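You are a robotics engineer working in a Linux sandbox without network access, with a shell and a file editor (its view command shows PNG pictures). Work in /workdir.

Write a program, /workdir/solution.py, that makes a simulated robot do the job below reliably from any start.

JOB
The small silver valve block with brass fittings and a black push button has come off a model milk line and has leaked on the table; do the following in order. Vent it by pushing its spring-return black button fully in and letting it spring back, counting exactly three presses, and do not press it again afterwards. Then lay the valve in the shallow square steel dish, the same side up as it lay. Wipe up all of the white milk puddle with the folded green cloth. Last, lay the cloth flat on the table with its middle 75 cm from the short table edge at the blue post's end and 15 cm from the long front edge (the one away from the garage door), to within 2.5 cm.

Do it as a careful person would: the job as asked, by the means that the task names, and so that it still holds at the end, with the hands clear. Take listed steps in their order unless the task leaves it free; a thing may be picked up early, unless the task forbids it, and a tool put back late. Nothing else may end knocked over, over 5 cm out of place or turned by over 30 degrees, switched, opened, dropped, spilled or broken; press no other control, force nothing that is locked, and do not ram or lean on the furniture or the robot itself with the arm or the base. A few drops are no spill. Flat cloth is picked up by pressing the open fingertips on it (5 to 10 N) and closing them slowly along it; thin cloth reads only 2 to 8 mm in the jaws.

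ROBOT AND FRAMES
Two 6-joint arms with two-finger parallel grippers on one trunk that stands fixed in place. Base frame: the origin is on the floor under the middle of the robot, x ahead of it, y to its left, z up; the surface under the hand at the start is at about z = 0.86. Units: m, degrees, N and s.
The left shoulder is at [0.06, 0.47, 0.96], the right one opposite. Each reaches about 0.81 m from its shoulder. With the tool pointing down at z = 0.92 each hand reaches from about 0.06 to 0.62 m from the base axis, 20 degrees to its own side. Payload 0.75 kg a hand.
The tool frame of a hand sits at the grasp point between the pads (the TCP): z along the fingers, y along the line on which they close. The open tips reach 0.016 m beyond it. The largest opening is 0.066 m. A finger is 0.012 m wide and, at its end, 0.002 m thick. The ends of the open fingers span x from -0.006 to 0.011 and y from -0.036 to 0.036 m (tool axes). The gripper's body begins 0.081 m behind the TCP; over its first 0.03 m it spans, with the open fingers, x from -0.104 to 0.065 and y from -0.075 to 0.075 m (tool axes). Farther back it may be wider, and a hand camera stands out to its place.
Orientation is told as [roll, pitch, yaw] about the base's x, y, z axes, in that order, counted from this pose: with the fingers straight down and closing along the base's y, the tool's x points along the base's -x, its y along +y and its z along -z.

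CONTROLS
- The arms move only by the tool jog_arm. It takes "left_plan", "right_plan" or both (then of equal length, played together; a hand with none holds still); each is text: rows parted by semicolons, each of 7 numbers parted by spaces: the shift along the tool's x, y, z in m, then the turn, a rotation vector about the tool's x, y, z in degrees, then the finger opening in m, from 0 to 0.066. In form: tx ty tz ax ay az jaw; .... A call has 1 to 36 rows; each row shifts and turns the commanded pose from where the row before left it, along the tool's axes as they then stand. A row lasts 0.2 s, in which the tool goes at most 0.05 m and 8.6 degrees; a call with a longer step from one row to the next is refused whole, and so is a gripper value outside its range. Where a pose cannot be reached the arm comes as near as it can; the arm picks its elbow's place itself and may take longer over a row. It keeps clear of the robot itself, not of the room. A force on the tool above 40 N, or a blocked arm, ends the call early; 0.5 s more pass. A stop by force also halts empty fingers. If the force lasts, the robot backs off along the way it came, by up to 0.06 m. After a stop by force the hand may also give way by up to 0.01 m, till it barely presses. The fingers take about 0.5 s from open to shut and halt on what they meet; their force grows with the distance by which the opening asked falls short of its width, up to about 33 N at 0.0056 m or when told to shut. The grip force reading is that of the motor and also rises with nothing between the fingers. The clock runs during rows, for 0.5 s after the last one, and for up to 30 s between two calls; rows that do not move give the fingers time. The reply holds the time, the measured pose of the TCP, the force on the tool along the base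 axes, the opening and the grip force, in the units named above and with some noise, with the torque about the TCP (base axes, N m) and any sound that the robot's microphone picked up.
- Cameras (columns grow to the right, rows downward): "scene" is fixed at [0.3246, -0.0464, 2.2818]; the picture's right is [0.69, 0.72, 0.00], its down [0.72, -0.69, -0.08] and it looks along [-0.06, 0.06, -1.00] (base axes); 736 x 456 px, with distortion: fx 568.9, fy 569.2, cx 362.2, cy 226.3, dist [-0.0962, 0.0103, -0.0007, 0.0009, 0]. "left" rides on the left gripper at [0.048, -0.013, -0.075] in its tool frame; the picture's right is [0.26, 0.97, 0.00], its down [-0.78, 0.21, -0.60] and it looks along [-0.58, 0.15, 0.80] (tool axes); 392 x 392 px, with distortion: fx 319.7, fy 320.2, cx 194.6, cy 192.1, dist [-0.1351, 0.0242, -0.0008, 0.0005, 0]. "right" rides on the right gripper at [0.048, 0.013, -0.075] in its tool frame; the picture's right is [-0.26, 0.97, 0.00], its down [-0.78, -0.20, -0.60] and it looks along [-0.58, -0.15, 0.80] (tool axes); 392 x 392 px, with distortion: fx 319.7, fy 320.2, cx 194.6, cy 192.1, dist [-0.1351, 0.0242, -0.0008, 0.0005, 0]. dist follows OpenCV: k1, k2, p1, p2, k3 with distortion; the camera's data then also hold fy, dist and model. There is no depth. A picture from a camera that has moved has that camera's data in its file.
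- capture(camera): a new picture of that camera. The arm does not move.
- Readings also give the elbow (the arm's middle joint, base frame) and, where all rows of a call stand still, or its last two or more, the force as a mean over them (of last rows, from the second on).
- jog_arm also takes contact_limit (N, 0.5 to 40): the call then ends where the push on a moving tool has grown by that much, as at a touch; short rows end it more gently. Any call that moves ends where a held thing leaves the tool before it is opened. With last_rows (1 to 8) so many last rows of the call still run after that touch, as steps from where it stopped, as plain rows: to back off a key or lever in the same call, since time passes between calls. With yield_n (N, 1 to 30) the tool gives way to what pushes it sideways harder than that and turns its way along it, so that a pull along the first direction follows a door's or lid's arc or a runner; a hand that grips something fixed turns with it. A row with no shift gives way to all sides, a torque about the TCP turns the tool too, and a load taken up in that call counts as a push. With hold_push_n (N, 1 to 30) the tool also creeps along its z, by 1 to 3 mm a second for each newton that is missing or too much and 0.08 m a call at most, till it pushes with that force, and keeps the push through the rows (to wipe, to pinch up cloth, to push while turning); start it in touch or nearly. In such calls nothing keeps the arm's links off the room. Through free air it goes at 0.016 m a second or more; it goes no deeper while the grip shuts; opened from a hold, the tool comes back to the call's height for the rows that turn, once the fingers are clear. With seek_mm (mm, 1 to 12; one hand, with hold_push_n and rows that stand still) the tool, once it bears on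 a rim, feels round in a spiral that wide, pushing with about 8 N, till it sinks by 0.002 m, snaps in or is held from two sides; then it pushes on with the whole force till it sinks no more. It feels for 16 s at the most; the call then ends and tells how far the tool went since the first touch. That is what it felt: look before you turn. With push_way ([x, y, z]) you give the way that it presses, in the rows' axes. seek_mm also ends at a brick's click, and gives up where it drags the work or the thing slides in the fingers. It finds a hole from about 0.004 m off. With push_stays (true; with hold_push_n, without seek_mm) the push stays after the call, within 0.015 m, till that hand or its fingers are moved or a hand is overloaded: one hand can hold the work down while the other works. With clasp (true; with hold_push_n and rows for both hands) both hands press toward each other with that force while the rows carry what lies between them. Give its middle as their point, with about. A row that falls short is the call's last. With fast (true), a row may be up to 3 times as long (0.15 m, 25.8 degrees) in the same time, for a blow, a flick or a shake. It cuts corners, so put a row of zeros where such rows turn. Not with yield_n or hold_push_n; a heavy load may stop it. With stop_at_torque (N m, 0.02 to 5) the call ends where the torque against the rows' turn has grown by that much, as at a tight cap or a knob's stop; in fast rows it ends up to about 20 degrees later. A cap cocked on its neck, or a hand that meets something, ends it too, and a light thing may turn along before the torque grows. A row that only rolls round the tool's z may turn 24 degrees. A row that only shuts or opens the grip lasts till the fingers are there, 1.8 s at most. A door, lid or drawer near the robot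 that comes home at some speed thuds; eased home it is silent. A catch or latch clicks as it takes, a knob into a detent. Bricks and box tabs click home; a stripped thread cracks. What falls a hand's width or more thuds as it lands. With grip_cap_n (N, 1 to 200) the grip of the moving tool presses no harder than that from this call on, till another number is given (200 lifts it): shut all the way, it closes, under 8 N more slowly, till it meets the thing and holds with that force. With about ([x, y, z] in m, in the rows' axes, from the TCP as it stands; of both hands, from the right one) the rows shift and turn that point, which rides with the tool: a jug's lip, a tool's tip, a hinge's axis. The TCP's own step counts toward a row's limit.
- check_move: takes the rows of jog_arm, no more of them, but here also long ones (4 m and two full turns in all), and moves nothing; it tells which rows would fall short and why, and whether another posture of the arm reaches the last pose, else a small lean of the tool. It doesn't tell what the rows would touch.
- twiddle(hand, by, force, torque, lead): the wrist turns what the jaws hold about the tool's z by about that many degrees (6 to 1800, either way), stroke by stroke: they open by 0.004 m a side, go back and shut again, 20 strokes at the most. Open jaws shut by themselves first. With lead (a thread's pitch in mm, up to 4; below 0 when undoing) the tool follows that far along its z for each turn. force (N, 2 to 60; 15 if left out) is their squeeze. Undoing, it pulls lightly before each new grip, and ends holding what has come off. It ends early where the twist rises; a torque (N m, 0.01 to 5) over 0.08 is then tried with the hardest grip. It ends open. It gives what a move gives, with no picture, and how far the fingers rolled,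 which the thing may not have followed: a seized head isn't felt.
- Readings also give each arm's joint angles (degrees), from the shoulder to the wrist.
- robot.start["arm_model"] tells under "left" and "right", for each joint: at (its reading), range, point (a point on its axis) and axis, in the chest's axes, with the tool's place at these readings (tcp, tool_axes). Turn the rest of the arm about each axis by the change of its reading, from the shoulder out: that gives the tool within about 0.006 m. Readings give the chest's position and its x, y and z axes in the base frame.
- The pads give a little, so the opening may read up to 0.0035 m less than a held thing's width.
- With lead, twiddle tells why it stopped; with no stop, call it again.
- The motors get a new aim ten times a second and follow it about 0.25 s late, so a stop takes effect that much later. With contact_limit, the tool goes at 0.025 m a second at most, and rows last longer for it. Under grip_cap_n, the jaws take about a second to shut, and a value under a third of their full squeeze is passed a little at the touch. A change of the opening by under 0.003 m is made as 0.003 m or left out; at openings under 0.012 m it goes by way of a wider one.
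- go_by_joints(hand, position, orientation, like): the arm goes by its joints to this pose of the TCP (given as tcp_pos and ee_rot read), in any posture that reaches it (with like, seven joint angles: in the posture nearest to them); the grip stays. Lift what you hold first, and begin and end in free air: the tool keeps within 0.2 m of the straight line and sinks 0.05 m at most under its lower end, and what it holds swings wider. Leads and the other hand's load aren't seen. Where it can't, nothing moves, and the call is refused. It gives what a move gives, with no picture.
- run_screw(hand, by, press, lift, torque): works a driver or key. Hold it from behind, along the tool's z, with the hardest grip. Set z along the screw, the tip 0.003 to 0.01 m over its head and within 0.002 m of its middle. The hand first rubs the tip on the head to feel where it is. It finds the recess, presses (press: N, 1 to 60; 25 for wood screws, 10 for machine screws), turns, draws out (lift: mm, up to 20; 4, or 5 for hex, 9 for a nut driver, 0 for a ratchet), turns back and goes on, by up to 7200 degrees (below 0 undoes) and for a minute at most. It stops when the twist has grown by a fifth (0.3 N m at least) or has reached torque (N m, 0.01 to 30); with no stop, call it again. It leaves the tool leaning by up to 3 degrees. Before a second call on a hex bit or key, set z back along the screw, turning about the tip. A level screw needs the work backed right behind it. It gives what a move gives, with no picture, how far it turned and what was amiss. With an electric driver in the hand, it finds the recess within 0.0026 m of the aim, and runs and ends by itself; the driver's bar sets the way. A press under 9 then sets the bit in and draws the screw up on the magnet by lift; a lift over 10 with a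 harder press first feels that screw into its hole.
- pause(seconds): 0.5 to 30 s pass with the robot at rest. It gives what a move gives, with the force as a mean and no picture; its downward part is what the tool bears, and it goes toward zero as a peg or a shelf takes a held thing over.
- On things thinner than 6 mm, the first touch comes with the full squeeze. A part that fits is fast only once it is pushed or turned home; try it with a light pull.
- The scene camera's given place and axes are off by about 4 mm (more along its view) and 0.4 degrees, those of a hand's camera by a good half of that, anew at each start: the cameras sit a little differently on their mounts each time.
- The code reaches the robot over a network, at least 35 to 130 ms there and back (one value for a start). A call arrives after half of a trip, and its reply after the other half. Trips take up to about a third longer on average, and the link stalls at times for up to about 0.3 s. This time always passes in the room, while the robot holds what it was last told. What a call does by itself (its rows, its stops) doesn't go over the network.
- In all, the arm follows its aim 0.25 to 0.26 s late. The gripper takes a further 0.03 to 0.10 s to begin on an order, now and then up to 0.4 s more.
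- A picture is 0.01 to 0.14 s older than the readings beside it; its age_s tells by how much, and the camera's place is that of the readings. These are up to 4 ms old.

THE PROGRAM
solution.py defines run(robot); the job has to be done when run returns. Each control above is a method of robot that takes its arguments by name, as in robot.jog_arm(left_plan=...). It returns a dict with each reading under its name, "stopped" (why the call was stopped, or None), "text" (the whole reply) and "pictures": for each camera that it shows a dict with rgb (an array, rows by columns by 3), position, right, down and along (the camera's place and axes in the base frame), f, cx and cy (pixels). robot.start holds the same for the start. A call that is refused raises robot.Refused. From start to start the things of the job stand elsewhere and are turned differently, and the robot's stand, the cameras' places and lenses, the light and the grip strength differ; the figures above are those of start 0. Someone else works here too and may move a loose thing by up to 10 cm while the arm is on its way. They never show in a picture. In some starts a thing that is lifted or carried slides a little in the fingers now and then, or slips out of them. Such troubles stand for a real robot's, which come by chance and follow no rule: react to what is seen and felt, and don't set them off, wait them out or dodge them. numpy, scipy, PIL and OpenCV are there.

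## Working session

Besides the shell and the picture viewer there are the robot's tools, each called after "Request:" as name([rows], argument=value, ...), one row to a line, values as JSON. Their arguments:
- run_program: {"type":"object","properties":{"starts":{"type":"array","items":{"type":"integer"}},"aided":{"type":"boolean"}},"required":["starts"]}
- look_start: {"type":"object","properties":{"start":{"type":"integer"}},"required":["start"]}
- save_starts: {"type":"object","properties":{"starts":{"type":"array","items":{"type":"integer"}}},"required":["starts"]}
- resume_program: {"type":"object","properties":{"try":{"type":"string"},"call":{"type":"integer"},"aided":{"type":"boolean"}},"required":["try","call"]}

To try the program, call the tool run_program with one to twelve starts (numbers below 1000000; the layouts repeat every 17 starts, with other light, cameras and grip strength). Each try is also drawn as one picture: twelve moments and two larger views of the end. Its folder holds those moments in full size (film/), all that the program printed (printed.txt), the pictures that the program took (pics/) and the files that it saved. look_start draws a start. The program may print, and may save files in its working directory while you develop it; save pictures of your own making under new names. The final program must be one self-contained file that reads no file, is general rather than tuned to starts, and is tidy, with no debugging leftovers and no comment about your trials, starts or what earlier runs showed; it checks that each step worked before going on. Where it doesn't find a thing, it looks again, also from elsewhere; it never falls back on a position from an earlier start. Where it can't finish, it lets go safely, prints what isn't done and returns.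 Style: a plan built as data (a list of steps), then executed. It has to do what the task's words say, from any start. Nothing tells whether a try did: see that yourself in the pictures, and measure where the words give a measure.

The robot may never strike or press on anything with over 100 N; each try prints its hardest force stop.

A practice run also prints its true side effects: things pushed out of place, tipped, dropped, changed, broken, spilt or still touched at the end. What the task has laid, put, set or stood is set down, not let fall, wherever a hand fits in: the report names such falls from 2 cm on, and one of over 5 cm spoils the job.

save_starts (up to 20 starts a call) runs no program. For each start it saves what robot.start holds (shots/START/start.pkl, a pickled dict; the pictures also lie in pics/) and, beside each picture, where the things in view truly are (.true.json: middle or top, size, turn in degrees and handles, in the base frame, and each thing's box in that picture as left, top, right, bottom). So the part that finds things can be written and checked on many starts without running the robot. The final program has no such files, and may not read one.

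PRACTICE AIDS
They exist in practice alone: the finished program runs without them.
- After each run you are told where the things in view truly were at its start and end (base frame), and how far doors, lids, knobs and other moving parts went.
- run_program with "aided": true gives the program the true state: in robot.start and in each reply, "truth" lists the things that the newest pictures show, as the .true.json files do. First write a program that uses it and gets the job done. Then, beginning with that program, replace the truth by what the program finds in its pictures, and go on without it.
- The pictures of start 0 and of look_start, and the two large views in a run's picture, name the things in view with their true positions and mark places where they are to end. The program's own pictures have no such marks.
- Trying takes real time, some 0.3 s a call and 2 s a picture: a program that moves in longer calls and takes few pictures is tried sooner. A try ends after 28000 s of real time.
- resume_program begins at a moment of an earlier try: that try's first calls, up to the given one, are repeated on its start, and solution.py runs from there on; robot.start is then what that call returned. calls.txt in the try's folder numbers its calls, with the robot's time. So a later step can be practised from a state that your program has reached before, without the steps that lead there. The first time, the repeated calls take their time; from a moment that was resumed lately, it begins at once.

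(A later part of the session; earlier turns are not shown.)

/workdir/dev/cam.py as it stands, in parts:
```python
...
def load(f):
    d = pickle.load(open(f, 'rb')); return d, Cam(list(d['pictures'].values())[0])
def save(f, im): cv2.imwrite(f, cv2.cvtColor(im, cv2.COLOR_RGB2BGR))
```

```bash
cd /workdir && ls . src dev runs && cat src/a_base.py
```

```text
.:
dev
pics
runs
shots
solution.py
src
start0
tab.py

dev:
calib.py
cam.py
dbg.py
e1.py
e2.py
e3.py
e4.py
lib0.py
mont.py
tips.py

runs:
002_start1
003_start0
004_start0
005_start0
007_start0
008_start0
009_start1
009_start5
010_start18
010_start22
010_start6

src:
a_base.py
b_valve.py
"""Vent the valve, lay it in the dish, wipe up the milk and lay the cloth in its place."""
import cv2
import numpy as np
from scipy.spatial.transform import Rotation

TABLE_Z = 0.86
OPEN = 0.066
DOWN = np.diag([-1.0, 1.0, -1.0])
UP = np.array([0.0, 0.0, 1.0])


class Trouble(Exception):
    """A step cannot be finished."""


def turn(vector):
    return Rotation.from_rotvec(vector, degrees=True).as_matrix()


def turn_of(matrix):
    return Rotation.from_matrix(matrix).as_rotvec(degrees=True)


def spin(yaw):
    return turn([0.0, 0.0, yaw])


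def tool_axes(roll=0.0, pitch=0.0, yaw=0.0):
    return Rotation.from_euler("xyz", [roll, pitch, yaw], degrees=True).as_matrix() @ DOWN


def heading(axes):
    return np.degrees(np.arctan2(axes[1, 0], axes[0, 0]))


def wrap(angle, period=360.0):
    return (angle + period / 2) % period - period / 2


def at(xy, height):
    """The point that lies so high above a place on the table."""
    return np.array([xy[0], xy[1], TABLE_Z + height])


def blur(image, sigma):
    return cv2.GaussianBlur(image.astype(np.float32), (0, 0), sigma)


def disc(radius):
    return cv2.getStructuringElement(cv2.MORPH_ELLIPSE, (2 * radius + 1, 2 * radius + 1))


# ---------------------------------------------------------------- cameras

class Grid:
    """A top view of a part of the table: rows run along x, columns along y."""

    def __init__(self, low, high, step):
        self.low, self.step = np.array(low[:2], float), step
        self.x, self.y = np.meshgrid(np.arange(low[0], high[0], step),
                                     np.arange(low[1], high[1], step), indexing="ij")

    @classmethod
    def around(cls, middle, reach, step):
        return cls(np.array(middle[:2]) - reach, np.array(middle[:2]) + reach, step)

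    def place(self, cell):
        return self.low + np.asarray(cell) * self.step


class View:
    """A picture with its camera; `free` marks the pixels that the fingers do not hide."""

    def __init__(self, picture):
        self.rgb = np.asarray(picture["rgb"], np.float32)[..., :3]
        self.eye = np.array(picture["position"], float)
        self.axes = np.column_stack([picture["right"], picture["down"], picture["along"]])
        self.focal = np.array([picture["f"], picture.get("fy", picture["f"])])
        self.centre = np.array([picture["cx"], picture["cy"]])
        self.dist = np.array(picture.get("dist", np.zeros(5)), float)
        self.free = np.ones(self.rgb.shape[:2], np.float32)

    def project(self, points):
        local = (points - self.eye) @ self.axes
        depth = np.maximum(local[..., 2], 1e-3)
        x, y = local[..., 0] / depth, local[..., 1] / depth
        k1, k2, p1, p2, k3 = self.dist
        r2 = np.minimum(x * x + y * y, 2.0)
        gain = 1 + r2 * (k1 + r2 * (k2 + r2 * k3))
        bent = [x * gain + 2 * p1 * x * y + p2 * (r2 + 2 * x * x),
                y * gain + 2 * p2 * x * y + p1 * (r2 + 2 * y * y)]
        return np.stack(bent, -1) * self.focal + self.centre

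    def top_view(self, image, grid, height):
        """Lays an image of this camera out on a level plane; what is out of view is zero."""
        points = np.stack([grid.x, grid.y, np.full_like(grid.x, TABLE_Z + height)], -1)
        pixels = np.clip(self.project(points), -9, 9999).astype(np.float32)
        return cv2.remap(image, pixels[..., 0], pixels[..., 1], cv2.INTER_LINEAR)

    def hide(self, points, margin):
        outline = cv2.convexHull(np.clip(self.project(points), -9999, 9999).astype(np.int32))
        cv2.fillConvexPoly(self.free, outline, 0.0)
        cv2.polylines(self.free, [outline], True, 0.0, 2 * margin + 1)

    def balanced(self):
        """The picture's colours as multiples of its usual, grey surfaces."""
        colour = blur(self.rgb, 0.6) + 8
        level = colour.mean(2)
        plain = (level > np.percentile(level, 45)) & (colour[..., 1] < 1.2 * colour[..., 0])
        if plain.sum() < 500:
            plain = level >= np.median(level)
        return colour / np.median(colour[plain], 0)


# ---------------------------------------------------------------- arms

class Arm:
    """One arm. It keeps count of the commanded pose, which the soft joints trail."""

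    TIP_CORNERS = np.array([[0.0085, -0.0337, 0.016], [0.0085, 0.0337, 0.016]])
    FINGER = [(0.016, (-0.001, 0.009), (0.001, 0.003)), (0.0, (-0.007, 0.013), (0.001, 0.008)),
              (-0.045, (-0.014, 0.027), (0.001, 0.03))]  # z, its x range, its y range from the pad

    def __init__(self, robot, side):
        self.robot, self.side = robot, side
        self.note(robot.start)
        self.aim, self.aim_axes, self.jaw = self.position, self.axes, OPEN
        self.shoulder = np.array(robot.start["arm_model"][side]["point"][1][:2])
        view = View(robot.start["pictures"][side])
        self.camera_place = self.axes.T @ (view.eye - self.position)
        self.camera_axes = self.axes.T @ view.axes
        self.camera_error = np.zeros(3)
        self.brightest = np.zeros_like(view.free)

    def note(self, reply):
        self.reply = reply
        self.position = np.array(reply[f"{self.side}_tcp_pos"], float)
        self.axes = tool_axes(*reply[f"{self.side}_ee_rot"])
        self.force = np.array(reply[f"{self.side}_contact_force"], float)
        self.width = float(reply[f"{self.side}_gripper_width"])
        self.squeeze = float(reply[f"{self.side}_gripper_force"])

    def wrist_angle(self, place, axes):
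        """The last joint's angle, but for its sign, with the tool pointing down there."""
        away = np.array(place[:2]) - self.shoulder
        return wrap(heading(axes @ DOWN) - np.degrees(np.arctan2(away[1], away[0])))

    def rows_to(self, place, axes, step, twist):
        """Rows along a straight line that ease to a halt, turning the way round that the wrist allows."""
        yaw = wrap(heading(axes) - heading(self.aim_axes))
        by_wrist = self.wrist_angle(place, axes) - self.wrist_angle(self.aim, self.aim_axes)
        yaw += 360 * round((by_wrist - yaw) / 360)
        lean = turn_of((spin(yaw) @ self.aim_axes).T @ axes)
        shift = place - self.aim
        need = max(np.linalg.norm(shift) / step, (abs(yaw) + np.linalg.norm(lean)) / twist)
        shares = np.array([0.5] + [1.0] * int(need) + [0.5, 0.25] if need > 0.5 else [1.0])
        shares /= shares.sum()
        poses = [spin(yaw * done) @ self.aim_axes @ turn(lean * done) for done in np.r_[0, shares.cumsum()]]
        self.aim, self.aim_axes = np.array(place, float), axes
        return [[*(a.T @ shift * share), *turn_of(a.T @ b), self.jaw]
                for a, b, share in zip(poses, poses[1:], shares)]

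    def play(self, rows):
        """Runs rows; False if the robot stopped them early."""
        for first in range(0, len(rows), 36):
            plan = "; ".join(" ".join(f"{v:.6f}" for v in row) for row in rows[first:first + 36])
            self.note(self.robot.jog_arm(**{f"{self.side}_plan": plan}))
            if self.reply["stopped"]:
                self.aim, self.aim_axes = self.position, self.axes
                return False
        return True

    def move(self, place, axes=None, step=0.04, twist=8.0):
        rows = self.rows_to(place, self.aim_axes if axes is None else axes, step, twist)
        return self.play(rows + [[0.0] * 6 + [self.jaw]])

    def reach(self, place, axes, within=0.001, step=0.02):
        """Comes down on a pose from just above it, correcting the aim till the readings are there."""
        for _ in range(10):
            off, skew = place - self.position, turn_of(axes @ self.axes.T)
            if np.abs(off * [1, 1, 0.6]).max() < within and np.abs(skew).max() < 1.0:
                return True
            if np.linalg.norm(off) > 0.015:
                off[2] += 0.004
            aim = place + np.clip(self.aim + off - place, -0.02, 0.02)
            if not self.move(aim, turn(skew) @ self.aim_axes, step):
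                return False
        return np.abs(place - self.position).max() < 2 * within

    def grip(self, jaw, rows=1):
        """Brings the fingers to an opening over so many rows, and lets them come to rest."""
        openings = [*np.linspace(min(self.width, OPEN), jaw, rows + 1)[1:], jaw, jaw]
        self.jaw = jaw
        return self.play([[0.0] * 6 + [opening] for opening in openings])

    def look(self):
        view = View(self.robot.capture(camera=self.side)["pictures"][self.side])
        self.axes = turn(turn_of(view.axes @ self.camera_axes.T))
        self.position = view.eye - self.axes @ self.camera_place
        if self.width > OPEN - 0.0005:
            self.sight_fingertips(view)
        view.eye = view.eye + self.axes @ self.camera_error
        for sign in (-1, 1):
            finger = [[x, sign * (self.width / 2 + y), z] for z, xs, ys in self.FINGER for x in xs for y in ys]
            view.hide(self.position + np.array(finger) @ self.axes.T, 5)
        return view

    def sight_fingertips(self, view):
        """Finds how the camera sits on its mount from the open fingertips, which are dark in every picture."""
        self.brightest = np.maximum(self.brightest, blur(view.rgb.mean(2), 0.7))

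        def pixels(shift):
            return view.project(self.position + (self.TIP_CORNERS + shift) @ self.axes.T)

        seen = []
        for tip, outward in zip(pixels(0), pixels([[0.001, 0.0007, 0], [0.001, -0.0007, 0]]) - pixels(0)):
            x, y = tip.astype(int) - 22
            patch = cv2.resize(self.brightest[y:y + 44, x:x + 44], None, fx=5, fy=5, interpolation=cv2.INTER_CUBIC)
            dark = np.argwhere(patch < np.percentile(patch, [4, 70]).mean())[:, ::-1]
            out = dark @ outward / np.linalg.norm(outward)
            seen.append((dark[out > out.max() - 2].mean(0) - 2) / 5 + [x, y])
        slopes = np.column_stack([(pixels(-0.001 * way) - pixels(0)).ravel() for way in np.eye(3)])
        miss = (np.array(seen) - pixels(0)).ravel()
        error = np.linalg.lstsq(slopes, miss, rcond=None)[0]
        if np.abs(slopes @ error - miss).max() < 2 and np.abs(miss).max() < 19:
            self.camera_error = error / 1000
```

```bash
cd /workdir && cat src/b_valve.py && cat dev/dbg.py && cat dev/e3.py dev/e4.py dev/cam.py
```

```text
# ---------------------------------------------------------------- seeing the valve
# The valve's frame: x along the button's axis from the block's back to the button,
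# y toward the single fitting, z up. Its shape is given in millimetres.

AXIS_HEIGHT = 0.016
FITTINGS = [(8.6, -10.2, -39.3), (28.4, -10.2, -39.3), (21.0, 19.5, 49.7)]  # x, root y, tip y
FITTING_Z = -3.0
SCREWS = [(19.9, -5.5), (6.7, 15.1), (31.7, 15.1)]
BRASS, BLOCK, BARE, NUTS, BLACK = (1, 0), (0.38, 0), (0, 0), (0.3, 0.3), (0, 1)  # warmth, darkness


def lathe(axis, middle, profile):
    """Points on a body of revolution, from (place along the axis, radius) pairs."""
    angles = np.linspace(0, 2 * np.pi, 16, endpoint=False)
    rings = [np.insert(radius * np.c_[np.cos(angles), np.sin(angles)], axis, along, 1)
             for along, radius in profile]
    return np.vstack(rings) + middle


def valve_parts():
    """Convex parts, each as (points, the x and y range that orders its drawing, look)."""
    cell = (0, 37, -10, 19)
    parts = [(np.array([[x, y, z] for x in (0, 36.5) for y in (-10.2, 19.5) for z in (-15, 6)]), cell, BLOCK)]
    parts += [(lathe(2, [x, y, 0], [(6, 3.5), (7.2, 3.2)]), cell, BARE) for x, y in SCREWS]
    for x, root, tip in FITTINGS:
        way = np.sign(tip)
        for profile in ([(root, 6.8), (root + 6 * way, 6.8)],
                        [(root + 6 * way, 3.8), (root + 10 * way, 3.8)],
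                        [(root + 10 * way, 5.6), (tip - 4 * way, 5.2), (tip, 3.6)]):
            parts.append((lathe(1, [x, 0, FITTING_Z], profile), (0, 37, *sorted((root, tip))), BRASS))
    parts.append((lathe(0, 0, [(38, 11.5), (48, 11.5), (52, 7)]), (37, 53, -15, 15), NUTS))
    parts.append((lathe(0, 0, [(52, 5.5), (58, 5.5)]), (53, 57, -15, 15), BLACK))
    head = [(56.6, 13.5), (58.1, 14.5), (62.6, 14.5), (64.1, 13.5), (66.9, 7), (67.6, 1)]
    return parts + [(lathe(0, 0, head), (57, 68, -15, 15), BLACK)]


VALVE_PARTS = valve_parts()


class Valve:
    """Where the valve lies, how far its button is in, and how well that suits the picture."""

    def __init__(self, origin, axes, stroke=0.0, match=0.0):
        self.origin, self.axes, self.stroke, self.match = origin, axes, stroke, match

    def point(self, millimetres):
        return self.origin + np.asarray(millimetres) @ self.axes.T / 1000

    def changed(self, by):
        """Shifted (mm), turned about its block (degrees) and pressed (mm) by seven numbers."""
        axes = turn(by[3:6]) @ self.axes
        origin = self.origin + by[:3] / 1000 + (self.axes - axes) @ [0.03, 0, 0]
        return Valve(origin, axes, self.stroke + by[6])

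    def drawn(self, view, corner, size, fine=3):
        image = np.zeros((size[1] * fine, size[0] * fine, 2), np.uint8)
        x, y, _ = self.axes.T @ (view.eye - self.origin) * 1000

        def distance(part):
            x0, x1, y0, y1 = part[1]
            return max(x0 - x, x - x1, 0), max(y0 - y, y - y1, 0)

        for points, _, look in sorted(VALVE_PARTS, key=distance, reverse=True):
            if look == BLACK:
                points = np.maximum(points - [self.stroke, 0, 0], [52, -99, -99])
            pixels = (view.project(self.point(points)) - corner + 0.5) * fine - 0.5
            outline = cv2.convexHull(np.round(np.clip(pixels, -9999, 9999) * 16).astype(np.int32))
            cv2.fillConvexPoly(image, outline, (255 * look[0], 255 * look[1]), cv2.LINE_8, 4)
        return cv2.resize(image, tuple(size), interpolation=cv2.INTER_AREA).astype(np.float32) / 255


def warmth_and_darkness(view):
    colour = view.balanced()
    warm = np.clip(np.log(colour[..., 0] / colour[..., 2]) / 0.6, 0, 1)
    dark = np.clip((0.58 - colour.max(2)) / 0.22, 0, 1) * (warm < 0.8)
    return np.dstack([warm * (1 - dark), dark]).astype(np.float32)


def spot_valve(view, grid):
    """The place and turn at which three brass fittings and a black button show best, or None."""
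    maps = view.top_view(warmth_and_darkness(view) * view.free[..., None], grid, AXIS_HEIGHT - 0.002)
    pad = int(0.075 / grid.step)
    maps = np.pad(blur(maps, 0.002 / grid.step), ((pad, pad), (pad, pad), (0, 0)))
    rows, columns = grid.x.shape
    best = Valve(None, None)
    for yaw in range(0, 360, 6):
        axes = spin(yaw)

        def probe(channel, spots):
            cells = np.round(np.array(spots) @ axes[:2, :2].T / 1000 / grid.step).astype(int) + pad
            return np.mean([maps[i:i + rows, j:j + columns, channel] for i, j in cells], 0)

        beside = probe(0, [(2, 38), (40, 38), (-10, -26), (46, -28), (-12, 5), (18, -52), (21, 62)])
        brass = [np.maximum(probe(0, [(x, y) for y in np.linspace(root, tip, 6)[1:-1]]) - beside, 0)
                 for x, root, tip in FITTINGS]
        score = (np.prod(brass, 0) * probe(1, [(61, -7), (61, 0), (61, 7)])) ** 0.25
        if score.max() > best.match:
            place = grid.place(np.unravel_index(score.argmax(), score.shape))
            best = Valve(at(place, AXIS_HEIGHT), axes, match=float(score.max()))
    return best if best.match > 0.35 else None


def fit_valve(view, guess):
    """Refines a guess by matching the drawn valve to a hand camera's picture; None if it isn't there."""
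    pixels = view.project(guess.point(np.vstack([part[0] for part in VALVE_PARTS])))
    corner = np.maximum(pixels.min(0).astype(int) - 40, 0)
    end = np.minimum(pixels.max(0).astype(int) + 40, view.free.shape[::-1])
    if (end - corner).min() < 50:
        return None
    window = np.s_[corner[1]:end[1], corner[0]:end[0]]
    seen, free = warmth_and_darkness(view)[window], view.free[window]
    per_mm = view.focal[0] / np.linalg.norm(guess.origin - view.eye) / 1000
    nudges = np.diag([0.4, 0.4, 0.7, 1.0, 1.0, 0.7, 0.5]) * max(1.0, 2 / per_mm)
    valve, moved = guess, np.zeros(7)

    def drawn(candidate):
        return candidate.drawn(view, corner, end - corner)

    for width, stiffness in [(3.0, 3.0)] * 4 + [(1.5, 0.5)] * 4 + [(0.6, 0.1)] * 5:
        near = cv2.dilate((drawn(valve) > 0.1).astype(np.uint8), disc(int(per_mm * (1 + 3 * width))))
        weight = near * free[..., None]

        def soft(difference):
            return blur(difference * weight, max(1.0, width * per_mm))[::2, ::2].ravel()

        slopes = np.column_stack([soft(drawn(valve.changed(n)) - drawn(valve.changed(-n))) / (2 * n.sum())
                                  for n in nudges]).astype(float)
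        prior = stiffness * np.diag([0.001, 0.001, 0.01, 0.1, 0.1, 0.001, 0.5])
        change = np.linalg.solve(slopes.T @ slopes + prior,
                                 slopes.T @ soft(seen - drawn(valve)) - prior @ moved)
        change = np.clip(change, -6, 6)
        valve, moved = valve.changed(change), moved + change
    wanted = (drawn(valve) > 0.7) * free[..., None]
    found = (seen > 0.7) * weight
    overlap = (wanted * found).sum((0, 1)) / (np.maximum(wanted, found).sum((0, 1)) + 30)
    valve.match = float(overlap[0])
    return valve if overlap[0] > 0.6 else None



import pickle, time
np.set_printoptions(precision=4, suppress=True, linewidth=190)
def truth(r):
    t = r.get('truth') or []
    if isinstance(t, dict): t = t.get('things', t)
    return {x['name']: x for x in t}
def erot(R): return Rotation.from_matrix(R).as_euler('xyz', degrees=True).round(1)
class Spy:
    def __init__(s, robot): s.robot = robot; s.n = 0; s.last = dict(robot.start); s.T = truth(robot.start)
    def __getattr__(s, k): return getattr(s.robot, k)
    def jog_arm(s, **kw):
        r = s.robot.jog_arm(**kw); s.last = dict(r)
        if r['stopped']: print('STOPPED', r['t'], r['stopped'])
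        for l in r['text'].split('\n'):
            if 'sound' in l.lower() or 'heard' in l.lower(): print('SOUND', r['t'], l)
        return r
    def capture(s, camera):
        r = s.robot.capture(camera=camera); d = {k: v for k, v in s.last.items() if k != 'pictures'}; d.update(dict(r))
        pickle.dump(d, open('s%02d_%s.pkl' % (s.n, camera), 'wb')); s.n += 1; s.T.update(truth(r))
        return r
def show(a, tag=''):
    print('  ', tag, 't', a.reply['t'], 'pos', a.position, erot(a.axes @ DOWN), 'lag', ((a.aim - a.position) * 1000).round(1), 'F', a.force, 'w', a.width, a.squeeze)
def tv(robot):
    v, b = robot.T.get('push-button air valve'), robot.T.get('black valve button')
    return (v['centre'], v['yaw'], v['tilt'], b['now']) if v and b else None

_play = Arm.play
def play(self, rows):
    r = _play(self, rows)
    with open('moves.txt', 'a') as f: print(self.side, 't', self.reply['t'], 'n', len(rows), 'pos', (self.position * 1000).round(1), erot(self.axes @ DOWN), 'lag', ((self.aim - self.position) * 1000).round(1), turn_of(self.aim_axes @ self.axes.T).round(1), 'F', self.force, 'w', self.width, self.squeeze, 'q', self.reply[self.side + '_joint angles'], file=f)
    return r
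Arm.play = play
def grasp_pose(v, spot, skew, h=0.006, flip=0):
    axes = v.axes @ spin(-90 - skew + flip) @ DOWN
    return v.point([*spot, h * 1000]), axes
def see(robot, L, tag, v, spotit=False):
    view = L.look()
    if spotit: v = spot_valve(view, Grid.around(v.origin, 0.16, 0.002))
    w = fit_valve(view, v)
    if w is None: print(tag, 'NO FIT', tv(robot), L.width); return v
    v = w
    print(tag, erot(v.axes), 'stroke %.2f match %.2f' % (v.stroke, v.match), 'tcp in valve', (v.axes.T @ (L.position - v.origin) * 1000).round(1), 'skew %.1f' % wrap(heading(v.axes) - 90 - heading(L.axes @ DOWN), 180), tv(robot), 'w', L.width, L.squeeze)
    return v
def squeeze_spot(skew, inner, bias):
    # rear finger: inner edge (s=-5) at y=inner, outer edge (s=11) on the fitting at x=15.8
    th = np.radians(skew); xt = np.array([np.sin(th), np.cos(th)]); yt = np.array([np.cos(th), -np.sin(th)])
    c = np.array([15.8 - 11 * xt[0], inner + 5 * xt[1]])
    span = (67.6 - (c[0] - 5 * xt[0])) / yt[0]
    print('span %.1f button contact y %.1f' % (span, inner + span * yt[1]))
    return c + yt * (span / 2 - bias)
def grasp_pose(v, spot, skew, h=0.006):
    axes = spin(heading(v.axes) - 90 - skew) @ DOWN
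    return v.point([*spot, h * 1000]), axes
def run(robot):
    robot = Spy(robot)
    L, A = Arm(robot, 'left'), Arm(robot, 'right')
    A.move(np.array([0.25, -0.55, 1.10]), tool_axes())
    T = robot.T['push-button air valve']; ax = spin(T['yaw'] - 90)
    v = Valve(at(T['centre'], 0.016) - ax @ [0.0265, 0.0048, 0], ax)
    def see(tag, v, spotit=False):
        view = L.look(); t0 = time.time()
        if spotit: v = spot_valve(view, Grid.around(v.origin, 0.16, 0.002))
        w = fit_valve(view, v)
        if w is None: print(tag, 'NO FIT', tv(robot)); return v
        v = w
        print(tag, erot(v.axes), 'stroke %.2f match %.2f' % (v.stroke, v.match), 'tcp in valve', (v.axes.T @ (L.position - v.origin) * 1000).round(1), 'skew %.1f' % wrap(heading(v.axes) - 90 - heading(L.axes @ DOWN)), tv(robot), 'w', L.width, L.read('gripper_force'))
        return v
    skew, hh = 19, 0.008
    spot = squeeze_spot(skew, 22, 2.5)
    for h in (0.09, 0.034, hh):
        p, R = grasp_pose(v, spot, skew, h)
        L.reach(p, R, 0.004 if h > 0.05 else 0.001)
        v = see('h%.3f' % h, v, h > 0.05)
    for j in (0.060, 0.057, 0.054, 0.051, 0.048, 0.042, 0.048, 0.051, 0.054, 0.057, 0.060, 0.066):
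        if not L.grip(j): L.grip(j)
        v = see('j%.3f' % j, v)
    for k in range(2):
        L.reach(*grasp_pose(v, spot, skew, hh), 0.0015); v = see('again', v)
        if not L.grip(0.042, 8): L.grip(0.042)
        v = see('shut', v)
        L.grip(0.066, 24); v = see('open', v)
    L.reach(L.position + 0.03 * UP, L.axes, 0.004)
    for h in (0.034, 0.005):
        L.reach(*grasp_pose(v, (21, 30), 0, h)); v = see('h%.3f' % h, v)
        L.grip(0.04)
    L.grip(0, 8); show(L)
    p, R = L.position, L.axes
    L.reach(p + 0.025 * UP, R, 0.003); see('up', v); show(L)
    L.move(L.aim + [0.03, 0.06, 0], step=0.01); see('carried', v); show(L)
    robot.pause(seconds=10); see('later', v)
    L.reach(p, R, 0.002, 0.01); see('down', v); show(L)
    L.grip(0.04, 6); see('open', v)
def run(robot):
    robot = Spy(robot)
    L, A = Arm(robot, 'left'), Arm(robot, 'right')
    A.move(np.array([0.22, -0.66, 1.10]), tool_axes(yaw=-30))
    L.move(np.array([0.30, 0.50, 1.12]), tool_axes(yaw=70)); L.look()
    L.move(np.array([0.02, 0.72, 1.10]), tool_axes(yaw=100))
    robot.capture('scene')
    L.move(np.array([0.30, 0.50, 1.10]), tool_axes(yaw=0))
    D = robot.T['square weighing dish']['centre']
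    L.reach(at([D[0] - 0.03, D[1]], 0.10), tool_axes(), 0.005, 0.04); L.look()
    T = robot.T['push-button air valve']; ax = spin(T['yaw'] - 90)
    v = Valve(at(T['centre'], 0.016) - ax @ [0.0265, 0.0048, 0], ax)
    for yaw in (90, 0, -90, -180):
        R = tool_axes(yaw=yaw)
        L.reach(v.point([30, 5, 0]) + (0.10 if yaw == 90 else 0.045) * UP + R[:, 0] * 0.025, R, 0.004); v = see(robot, L, 'yaw%d' % yaw, v, yaw == 90)
        if yaw == 90: L.reach(v.point([30, 5, 0]) + 0.045 * UP + R[:, 0] * 0.025, R, 0.004); v = see(robot, L, 'yaw%d' % yaw, v)
        print((L.camera_error * 1000).round(2))
    for spot, flip, ys in (((21, 40), 0, (38, 35, 33, 31, 29, 27)), ((18.5, -33), 0, (-34, -31, -29, -27, -25, -23))):
        if abs(L.wrist_angle(*grasp_pose(v, spot, 0, 0.04, flip))) > 165: flip = 180
        print('flip', flip)
        L.reach(*grasp_pose(v, spot, 0, 0.04, flip), 0.002); v = see(robot, L, 'hover', v)
        L.grip(0.052)
        for y in ys:
            L.reach(*grasp_pose(v, (spot[0], y + (5 if flip else 0)), 0, 0.006, flip))
            L.grip(0, 6); w = L.width; L.grip(0.052); v = see(robot, L, 'y%d w%.4f' % (y, w), v)
        L.reach(L.position + 0.04 * UP, L.axes, 0.005); L.grip(OPEN)
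import numpy as np, cv2, pickle
class Cam:
    def __init__(s, pic):
        s.rgb = np.asarray(pic['rgb']); s.p = np.array(pic['position'], float)
        s.R = np.column_stack([pic['right'], pic['down'], pic['along']])
        s.K = np.array([[pic['f'], 0, pic['cx']], [0, pic.get('fy', pic['f']), pic['cy']], [0, 0, 1.]]); s.d = np.array(pic.get('dist', [0]*5), float)
    def px(s, P):
        P = np.asarray(P, float); q = (P - s.p) @ s.R; x = q[..., 0] / q[..., 2]; y = q[..., 1] / q[..., 2]
        k1, k2, p1, p2, k3 = s.d; r = x * x + y * y; g = 1 + k1 * r + k2 * r * r + k3 * r ** 3
        return np.stack([s.K[0, 0] * (x * g + 2 * p1 * x * y + p2 * (r + 2 * x * x)) + s.K[0, 2], s.K[1, 1] * (y * g + p1 * (r + 2 * y * y) + 2 * p2 * x * y) + s.K[1, 2]], -1)
    def rays(s, uv):
        n = cv2.undistortPointsIter(np.asarray(uv, float).reshape(-1, 1, 2), s.K, s.d, None, None, (3, 30, 1e-8)).reshape(-1, 2)
        return np.c_[n, np.ones(len(n))] @ s.R.T
    def plane(s, uv, z):
        d = s.rays(uv); return s.p + d * ((z - s.p[2]) / d[:, 2])[:, None]
    def ortho(s, c, half, res, z, yaw=0):
        hx, hy = (half, half) if np.isscalar(half) else half
        a, b = np.meshgrid(np.arange(-hx, hx, res), np.arange(-hy, hy, res), indexing='ij')
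        co, si = np.cos(np.radians(yaw)), np.sin(np.radians(yaw))
        uv = s.px(np.stack([c[0] + co * a - si * b, c[1] + si * a + co * b, z + 0 * a], -1)).astype(np.float32)
        return cv2.remap(s.rgb, uv[..., 0], uv[..., 1], cv2.INTER_CUBIC)
def load(f):
    d = pickle.load(open(f, 'rb')); return d, Cam(list(d['pictures'].values())[0])
def save(f, im): cv2.imwrite(f, cv2.cvtColor(im, cv2.COLOR_RGB2BGR))
```

```bash
cd /workdir && ls runs/010_start18 runs/010_start22 runs/010_start6 shots/0 shots/0/pics; cat dev/lib0.py dev/mont.py; cat runs/010_start18/printed.txt | head -40; python3 -c "
import json;d=json.load(open('shots/0/pics/000_scene.true.json'))
t=d if isinstance(d,list) else d.get('things',d)
for x in t: print(x)
"
```

```text
runs/010_start18:
calls.txt
film
film.png
moves.txt
pics
printed.txt
s00_left.pkl
s01_scene.pkl
s02_left.pkl
s03_left.pkl
s04_left.pkl
s05_left.pkl
s06_left.pkl
s07_left.pkl
s08_left.pkl
s09_left.pkl
s10_left.pkl
s11_left.pkl
s12_left.pkl
s13_left.pkl
s14_left.pkl
s15_left.pkl
s16_left.pkl
s17_left.pkl
s18_left.pkl
s19_left.pkl
s20_left.pkl
s21_left.pkl
solution.py

runs/010_start22:
calls.txt
film
film.png
moves.txt
pics
printed.txt
s00_left.pkl
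s01_scene.pkl
s02_left.pkl
s03_left.pkl
s04_left.pkl
s05_left.pkl
s06_left.pkl
s07_left.pkl
s08_left.pkl
s09_left.pkl
s10_left.pkl
s11_left.pkl
s12_left.pkl
s13_left.pkl
s14_left.pkl
s15_left.pkl
s16_left.pkl
s17_left.pkl
s18_left.pkl
s19_left.pkl
s20_left.pkl
s21_left.pkl
solution.py

runs/010_start6:
calls.txt
film
film.png
moves.txt
pics
printed.txt
s00_left.pkl
s01_scene.pkl
s02_left.pkl
s03_left.pkl
s04_left.pkl
s05_left.pkl
s06_left.pkl
s07_left.pkl
s08_left.pkl
s09_left.pkl
s10_left.pkl
s11_left.pkl
s12_left.pkl
s13_left.pkl
s14_left.pkl
s15_left.pkl
s16_left.pkl
s17_left.pkl
s18_left.pkl
s19_left.pkl
s20_left.pkl
s21_left.pkl
solution.py

shots/0:
pics
start.pkl

shots/0/pics:
000_left.json
000_left.png
000_left.true.json
000_right.json
000_right.png
000_right.true.json
000_scene.json
000_scene.png
000_scene.true.json
import pickle, numpy as np, cv2
from scipy.spatial.transform import Rotation as Rot
np.set_printoptions(precision=4, suppress=True, linewidth=160)
R0 = np.diag([-1., 1., -1.])
def rpy(r, p, y): return Rot.from_euler('xyz', [r, p, y], degrees=True).as_matrix() @ R0
def to_rpy(R): return Rot.from_matrix(R @ R0).as_euler('xyz', degrees=True)
class Arm:
    def __init__(s, robot, name):
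        s.robot, s.name = robot, name
        s.r = robot.start
        s.p = np.array(s.r[name + '_tcp_pos']); s.R = rpy(*s.r[name + '_ee_rot']); s.jaw = min(0.066, s.r[name + '_gripper_width'])
    def g(s, k): return np.array(s.r[s.name + '_' + k])
    def rows(s, p=None, R=None, jaw=None, step=0.04, turn=8, hold=0, n=None):
        p = s.p if p is None else np.array(p, float); R = s.R if R is None else R; jaw = s.jaw if jaw is None else jaw
        rv = Rot.from_matrix(s.R.T @ R).as_rotvec(degrees=True)
        n = n or max(1, int(np.ceil(max(np.linalg.norm(p - s.p) / step, np.linalg.norm(rv) / turn))))
        out = []; Rc = s.R
        for i in range(n):
            out.append([*(Rc.T @ (p - s.p) / n), *(rv / n), jaw]); Rc = Rc @ Rot.from_rotvec(rv / n, degrees=True).as_matrix()
        out += [[0] * 6 + [jaw]] * hold
        s.p, s.R, s.jaw = p, R, jaw
        return out
    def play(s, rows, tag='', **kw):
        for i in range(0, len(rows), 36):
            s.r = s.robot.jog_arm(**{s.name + '_plan': '; '.join(' '.join('%.5f' % v for v in r) for r in rows[i:i + 36])}, **kw)
        s.show(tag)
        return s.r
    def show(s, tag=''):
        print(tag, s.name, 't', s.r['t'], 'cmd', s.p, to_rpy(s.R).round(1), 'got', s.g('tcp_pos'), s.g('ee_rot'), 'F', s.g('contact_force'), 'w', s.g('gripper_width'), s.g('gripper_force'), s.r['stopped'], list(s.r.get('pictures') or []), [l for l in s.r['text'].split('\n') if 'sound' in l.lower() or 'hear' in l.lower()])
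    def go(s, p=None, R=None, jaw=None, step=0.04, turn=8, hold=0, tag='', n=None, **kw):
        return s.play(s.rows(p, R, jaw, step, turn, hold, n), tag, **kw)
N = [0]
def snap(robot, cam, tag=''):
    r = robot.capture(camera=cam)
    pickle.dump(dict(r), open('s%02d_%s%s.pkl' % (N[0], cam, tag), 'wb')); N[0] += 1
    return r
def truth(r):
    t = r['truth']
    if isinstance(t, dict): t = t.get('things', t)
    return {x['name']: x for x in t}
import cv2,numpy as np,glob,sys
# usage: mont.py out cols scale files...
out,cols,sc=sys.argv[1],int(sys.argv[2]),float(sys.argv[3])
ims=[]
for f in sys.argv[4:]:
    im=cv2.resize(cv2.imread(f),None,fx=sc,fy=sc,interpolation=cv2.INTER_AREA if sc<1 else cv2.INTER_CUBIC)
    p=f.split('/'); cv2.putText(im,(p[1].split('_')[-1]+' ' if len(p)>2 else '')+p[-1][:-4],(3,12),0,0.4,(0,255,255),1); ims.append(im)
H=max(i.shape[0] for i in ims);W=max(i.shape[1] for i in ims)
ims=[cv2.copyMakeBorder(i,0,H-i.shape[0],0,W-i.shape[1],0) for i in ims]
while len(ims)%cols: ims.append(0*ims[0])
cv2.imwrite(out,np.vstack([np.hstack(ims[i:i+cols]) for i in range(0,len(ims),cols)]))
yaw90 [ -1.5  -0.3 -17.7] stroke 0.65 match 0.87 tcp in valve [ 30.5 -20.1  97.5] skew -17.7 ([0.291, 0.106, 0.874], 79.0, 0, -0.0) w 0.066 0.1
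yaw90 [ -1.2   1.1 -17.5] stroke 0.49 match 0.89 tcp in valve [ 36.9 -21.   45.1] skew -17.4 ([0.291, 0.106, 0.874], 79.0, 0, -0.0) w 0.066 0.0
[-1.57 -0.03  0.82]
yaw0 [ -2.6  -2.3 -18.3] stroke 1.25 match 0.89 tcp in valve [ 9.8  0.2 40.4] skew 71.8 ([0.291, 0.106, 0.874], 79.0, 0, -0.0) w 0.066 0.2
[-1.56 -0.03  0.82]
yaw-90 [ -0.7  -0.5 -17.8] stroke -0.23 match 0.87 tcp in valve [27.2 24.7 48.5] skew -17.9 ([0.291, 0.106, 0.874], 79.0, 0, -0.0) w 0.066 0.1
[-1.55 -0.02  0.74]
yaw-180 [ -3.3  -3.3 -16.2] stroke 0.81 match 0.85 tcp in valve [57.7  5.5 48.8] skew 73.6 ([0.291, 0.106, 0.874], 79.0, 0, -0.0) w 0.066 0.0
[-1.63 -0.06  0.9 ]
flip 0
hover [ -0.5   0.  -17.9] stroke -0.52 match 0.89 tcp in valve [22.4 47.  40.3] skew -1.4 ([0.291, 0.106, 0.874], 79.0, 0, -0.0) w 0.066 0.1
y38 w0.0102 [ -0.7   1.3 -17.9] stroke 0.40 match 0.88 tcp in valve [20.7 36.4  5.3] skew 0.1 ([0.291, 0.106, 0.874], 79.0, 0, -0.0) w 0.052 0.1
y35 w0.0102 [ -1.4   1.5 -17.7] stroke 0.23 match 0.89 tcp in valve [20.7 34.4  6.5] skew 0.4 ([0.291, 0.106, 0.874], 79.0, 0, -0.0) w 0.0517 0.1
y33 w0.0102 [ -1.4   1.1 -17.6] stroke 0.08 match 0.89 tcp in valve [20.9 33.2  5.8] skew -0.1 ([0.291, 0.106, 0.874], 79.0, 0, -0.0) w 0.0517 0.0
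y31 w0.0105 [ -1.6   1.8 -17.7] stroke 0.42 match 0.89 tcp in valve [20.6 31.   6.1] skew -0.2 ([0.292, 0.105, 0.874], 79.0, 0, -0.0) w 0.052 0.1
y29 w0.0116 [ -2.3   2.9 -15.8] stroke -1.00 match 0.90 tcp in valve [21.2 29.6  8.5] skew 2.1 ([0.291, 0.105, 0.874], 81.0, 0, -0.0) w 0.0513 0.1
y27 w0.0354 [ -2.1  -0.7 -17.3] stroke -1.41 match 0.90 tcp in valve [18.3 27.9  4.8] skew -1.6 ([0.293, 0.103, 0.874], 80.0, 0, -0.0) w 0.0524 0.1
flip 0
hover [ -0.9  -2.7 -17.2] stroke 0.47 match 0.85 tcp in valve [ 13.6 -34.9  40. ] skew 0.3 ([0.293, 0.103, 0.874], 80.0, 0, -0.0) w 0.066 0.1
y-34 w0.0303 [  0.4  -1.2 -16.8] stroke 0.64 match 0.86 tcp in valve [ 18.4 -33.7   5.6] skew 0.5 ([0.293, 0.103, 0.874], 80.0, 0, -0.0) w 0.052 0.1
y-31 w0.0303 [ -0.   -1.6 -16.3] stroke 0.54 match 0.85 tcp in valve [ 18.7 -30.8   6.5] skew 0.7 ([0.294, 0.103, 0.874], 81.0, 0, -0.0) w 0.052 0.0
y-29 w0.0303 [  0.1  -1.8 -16.5] stroke 0.77 match 0.85 tcp in valve [ 18.6 -28.6   5.9] skew -0.2 ([0.294, 0.103, 0.874], 81.0, 0, -0.0) w 0.052 0.1
y-27 w0.0306 [  0.   -2.  -15.6] stroke 0.74 match 0.85 tcp in valve [ 18.2 -27.7   6.6] skew 0.9 ([0.295, 0.103, 0.874], 81.0, 0, -0.0) w 0.0517 0.1
y-25 w0.0320 [ -0.3  -1.4 -13.6] stroke 0.47 match 0.86 tcp in valve [ 16.8 -24.2   6.5] skew 1.6 ([0.296, 0.103, 0.874], 83.0, 0, -0.0) w 0.052 0.1
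y-23 w0.0343 [-0.4 -1.  -9.9] stroke 0.32 match 0.84 tcp in valve [ 16.4 -23.3   6.5] skew 3.2 ([0.296, 0.104, 0.874], 87.0, 0, -0.0) w 0.0524 0.1
{'name': 'black valve button', 'centre': [0.335, 0.151, 0.876], 'handles': [[0.341, 0.152, 0.876]], 'moves': 'slides', 'axis': [-0.99, -0.1, 0.0], 'now': -0.0, 'shut_open': [0.0, 0.004], 'box': [420, 215, 430, 225]}
{'name': 'push-button air valve', 'centre': [0.299, 0.153, 0.874], 'size': [0.089, 0.053, 0.028], 'yaw': 96.0, 'tilt': 0, 'foot_top_z': [0.86, 0.888], 'box': [398, 198, 425, 225]}
{'name': 'weigh dish', 'top': [0.375, 0.425, 0.864], 'size': [0.108, 0.108], 'yaw': -12.0}
{'name': 'folded cleaning cloth', 'centre': [0.31, -0.215, 0.87], 'size': [0.161, 0.168, 0.02], 'yaw': -33.0, 'tilt': 0, 'foot_top_z': [0.86, 0.88], 'box': [273, 281, 348, 352]}
{'name': 'table front strip', 'top': [0.325, -0.12, 0.86], 'size': [1.5, 0.25], 'yaw': -90.0}
{'name': 'square weighing dish', 'centre': [0.375, 0.425, 0.866], 'size': [0.12, 0.12, 0.012], 'yaw': -12.0, 'tilt': 0, 'foot_top_z': [0.86, 0.872], 'box': [481, 126, 544, 189]}
{'name': 'steel spur gear', 'centre': [0.525, -0.255, 0.874], 'size': [0.064, 0.064, 0.028], 'yaw': -90.0, 'tilt': 0, 'foot_top_z': [0.86, 0.888], 'box': [346, 376, 373, 404]}
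{'name': 'set-screw shaft collar', 'centre': [0.5, -0.33, 0.867], 'size': [0.037, 0.037, 0.014], 'yaw': -90.0, 'tilt': 0, 'foot_top_z': [0.86, 0.874], 'box': [323, 396, 338, 412]}
{'name': 'bearing inner ring', 'centre': [0.621, 0.313, 0.892], 'moves': 'turns', 'axis': [1.0, 0.0, 0.0], 'pivot': [0.623, 0.313, 0.892], 'now': 0.0, 'shut_open': [0.0, 360.0], 'box': [545, 250, 556, 261]}
{'name': 'scrubbing brush', 'centre': [0.615, -0.265, 0.877], 'size': [0.095, 0.036, 0.034], 'yaw': -8.0, 'tilt': 0, 'foot_top_z': [0.86, 0.894], 'box': [367, 402, 397, 440]}
{'name': 'black pillow block bearing', 'centre': [0.623, 0.313, 0.893], 'size': [0.125, 0.032, 0.066], 'yaw': -90.0, 'tilt': 0, 'foot_top_z': [0.86, 0.926], 'box': [529, 238, 572, 280]}
```

```bash
cd /workdir && cat > /tmp/m.py <<'E'
import sys; sys.path.insert(0,'dev')
from cam import *
rows=[]
for s in (18,22,6):
    d,c=load(f'runs/010_start{s}/s01_scene.pkl')
    a=load(f'runs/010_start{s}/s00_left.pkl')[1].rgb; b=load(f'runs/010_start{s}/s02_left.pkl')[1].rgb
    H=456
    f=lambda im: cv2.copyMakeBorder(im,0,H-im.shape[0],0,0,0)
    print(c.rgb.shape,a.shape)
    rows.append(np.hstack([f(c.rgb),f(a),f(b)]))
save('/tmp/a.png',np.vstack(rows))
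E
python3 /tmp/m.py
```

```text
(456, 736, 3) (392, 392, 3)
(456, 736, 3) (392, 392, 3)
(456, 736, 3) (392, 392, 3)
```

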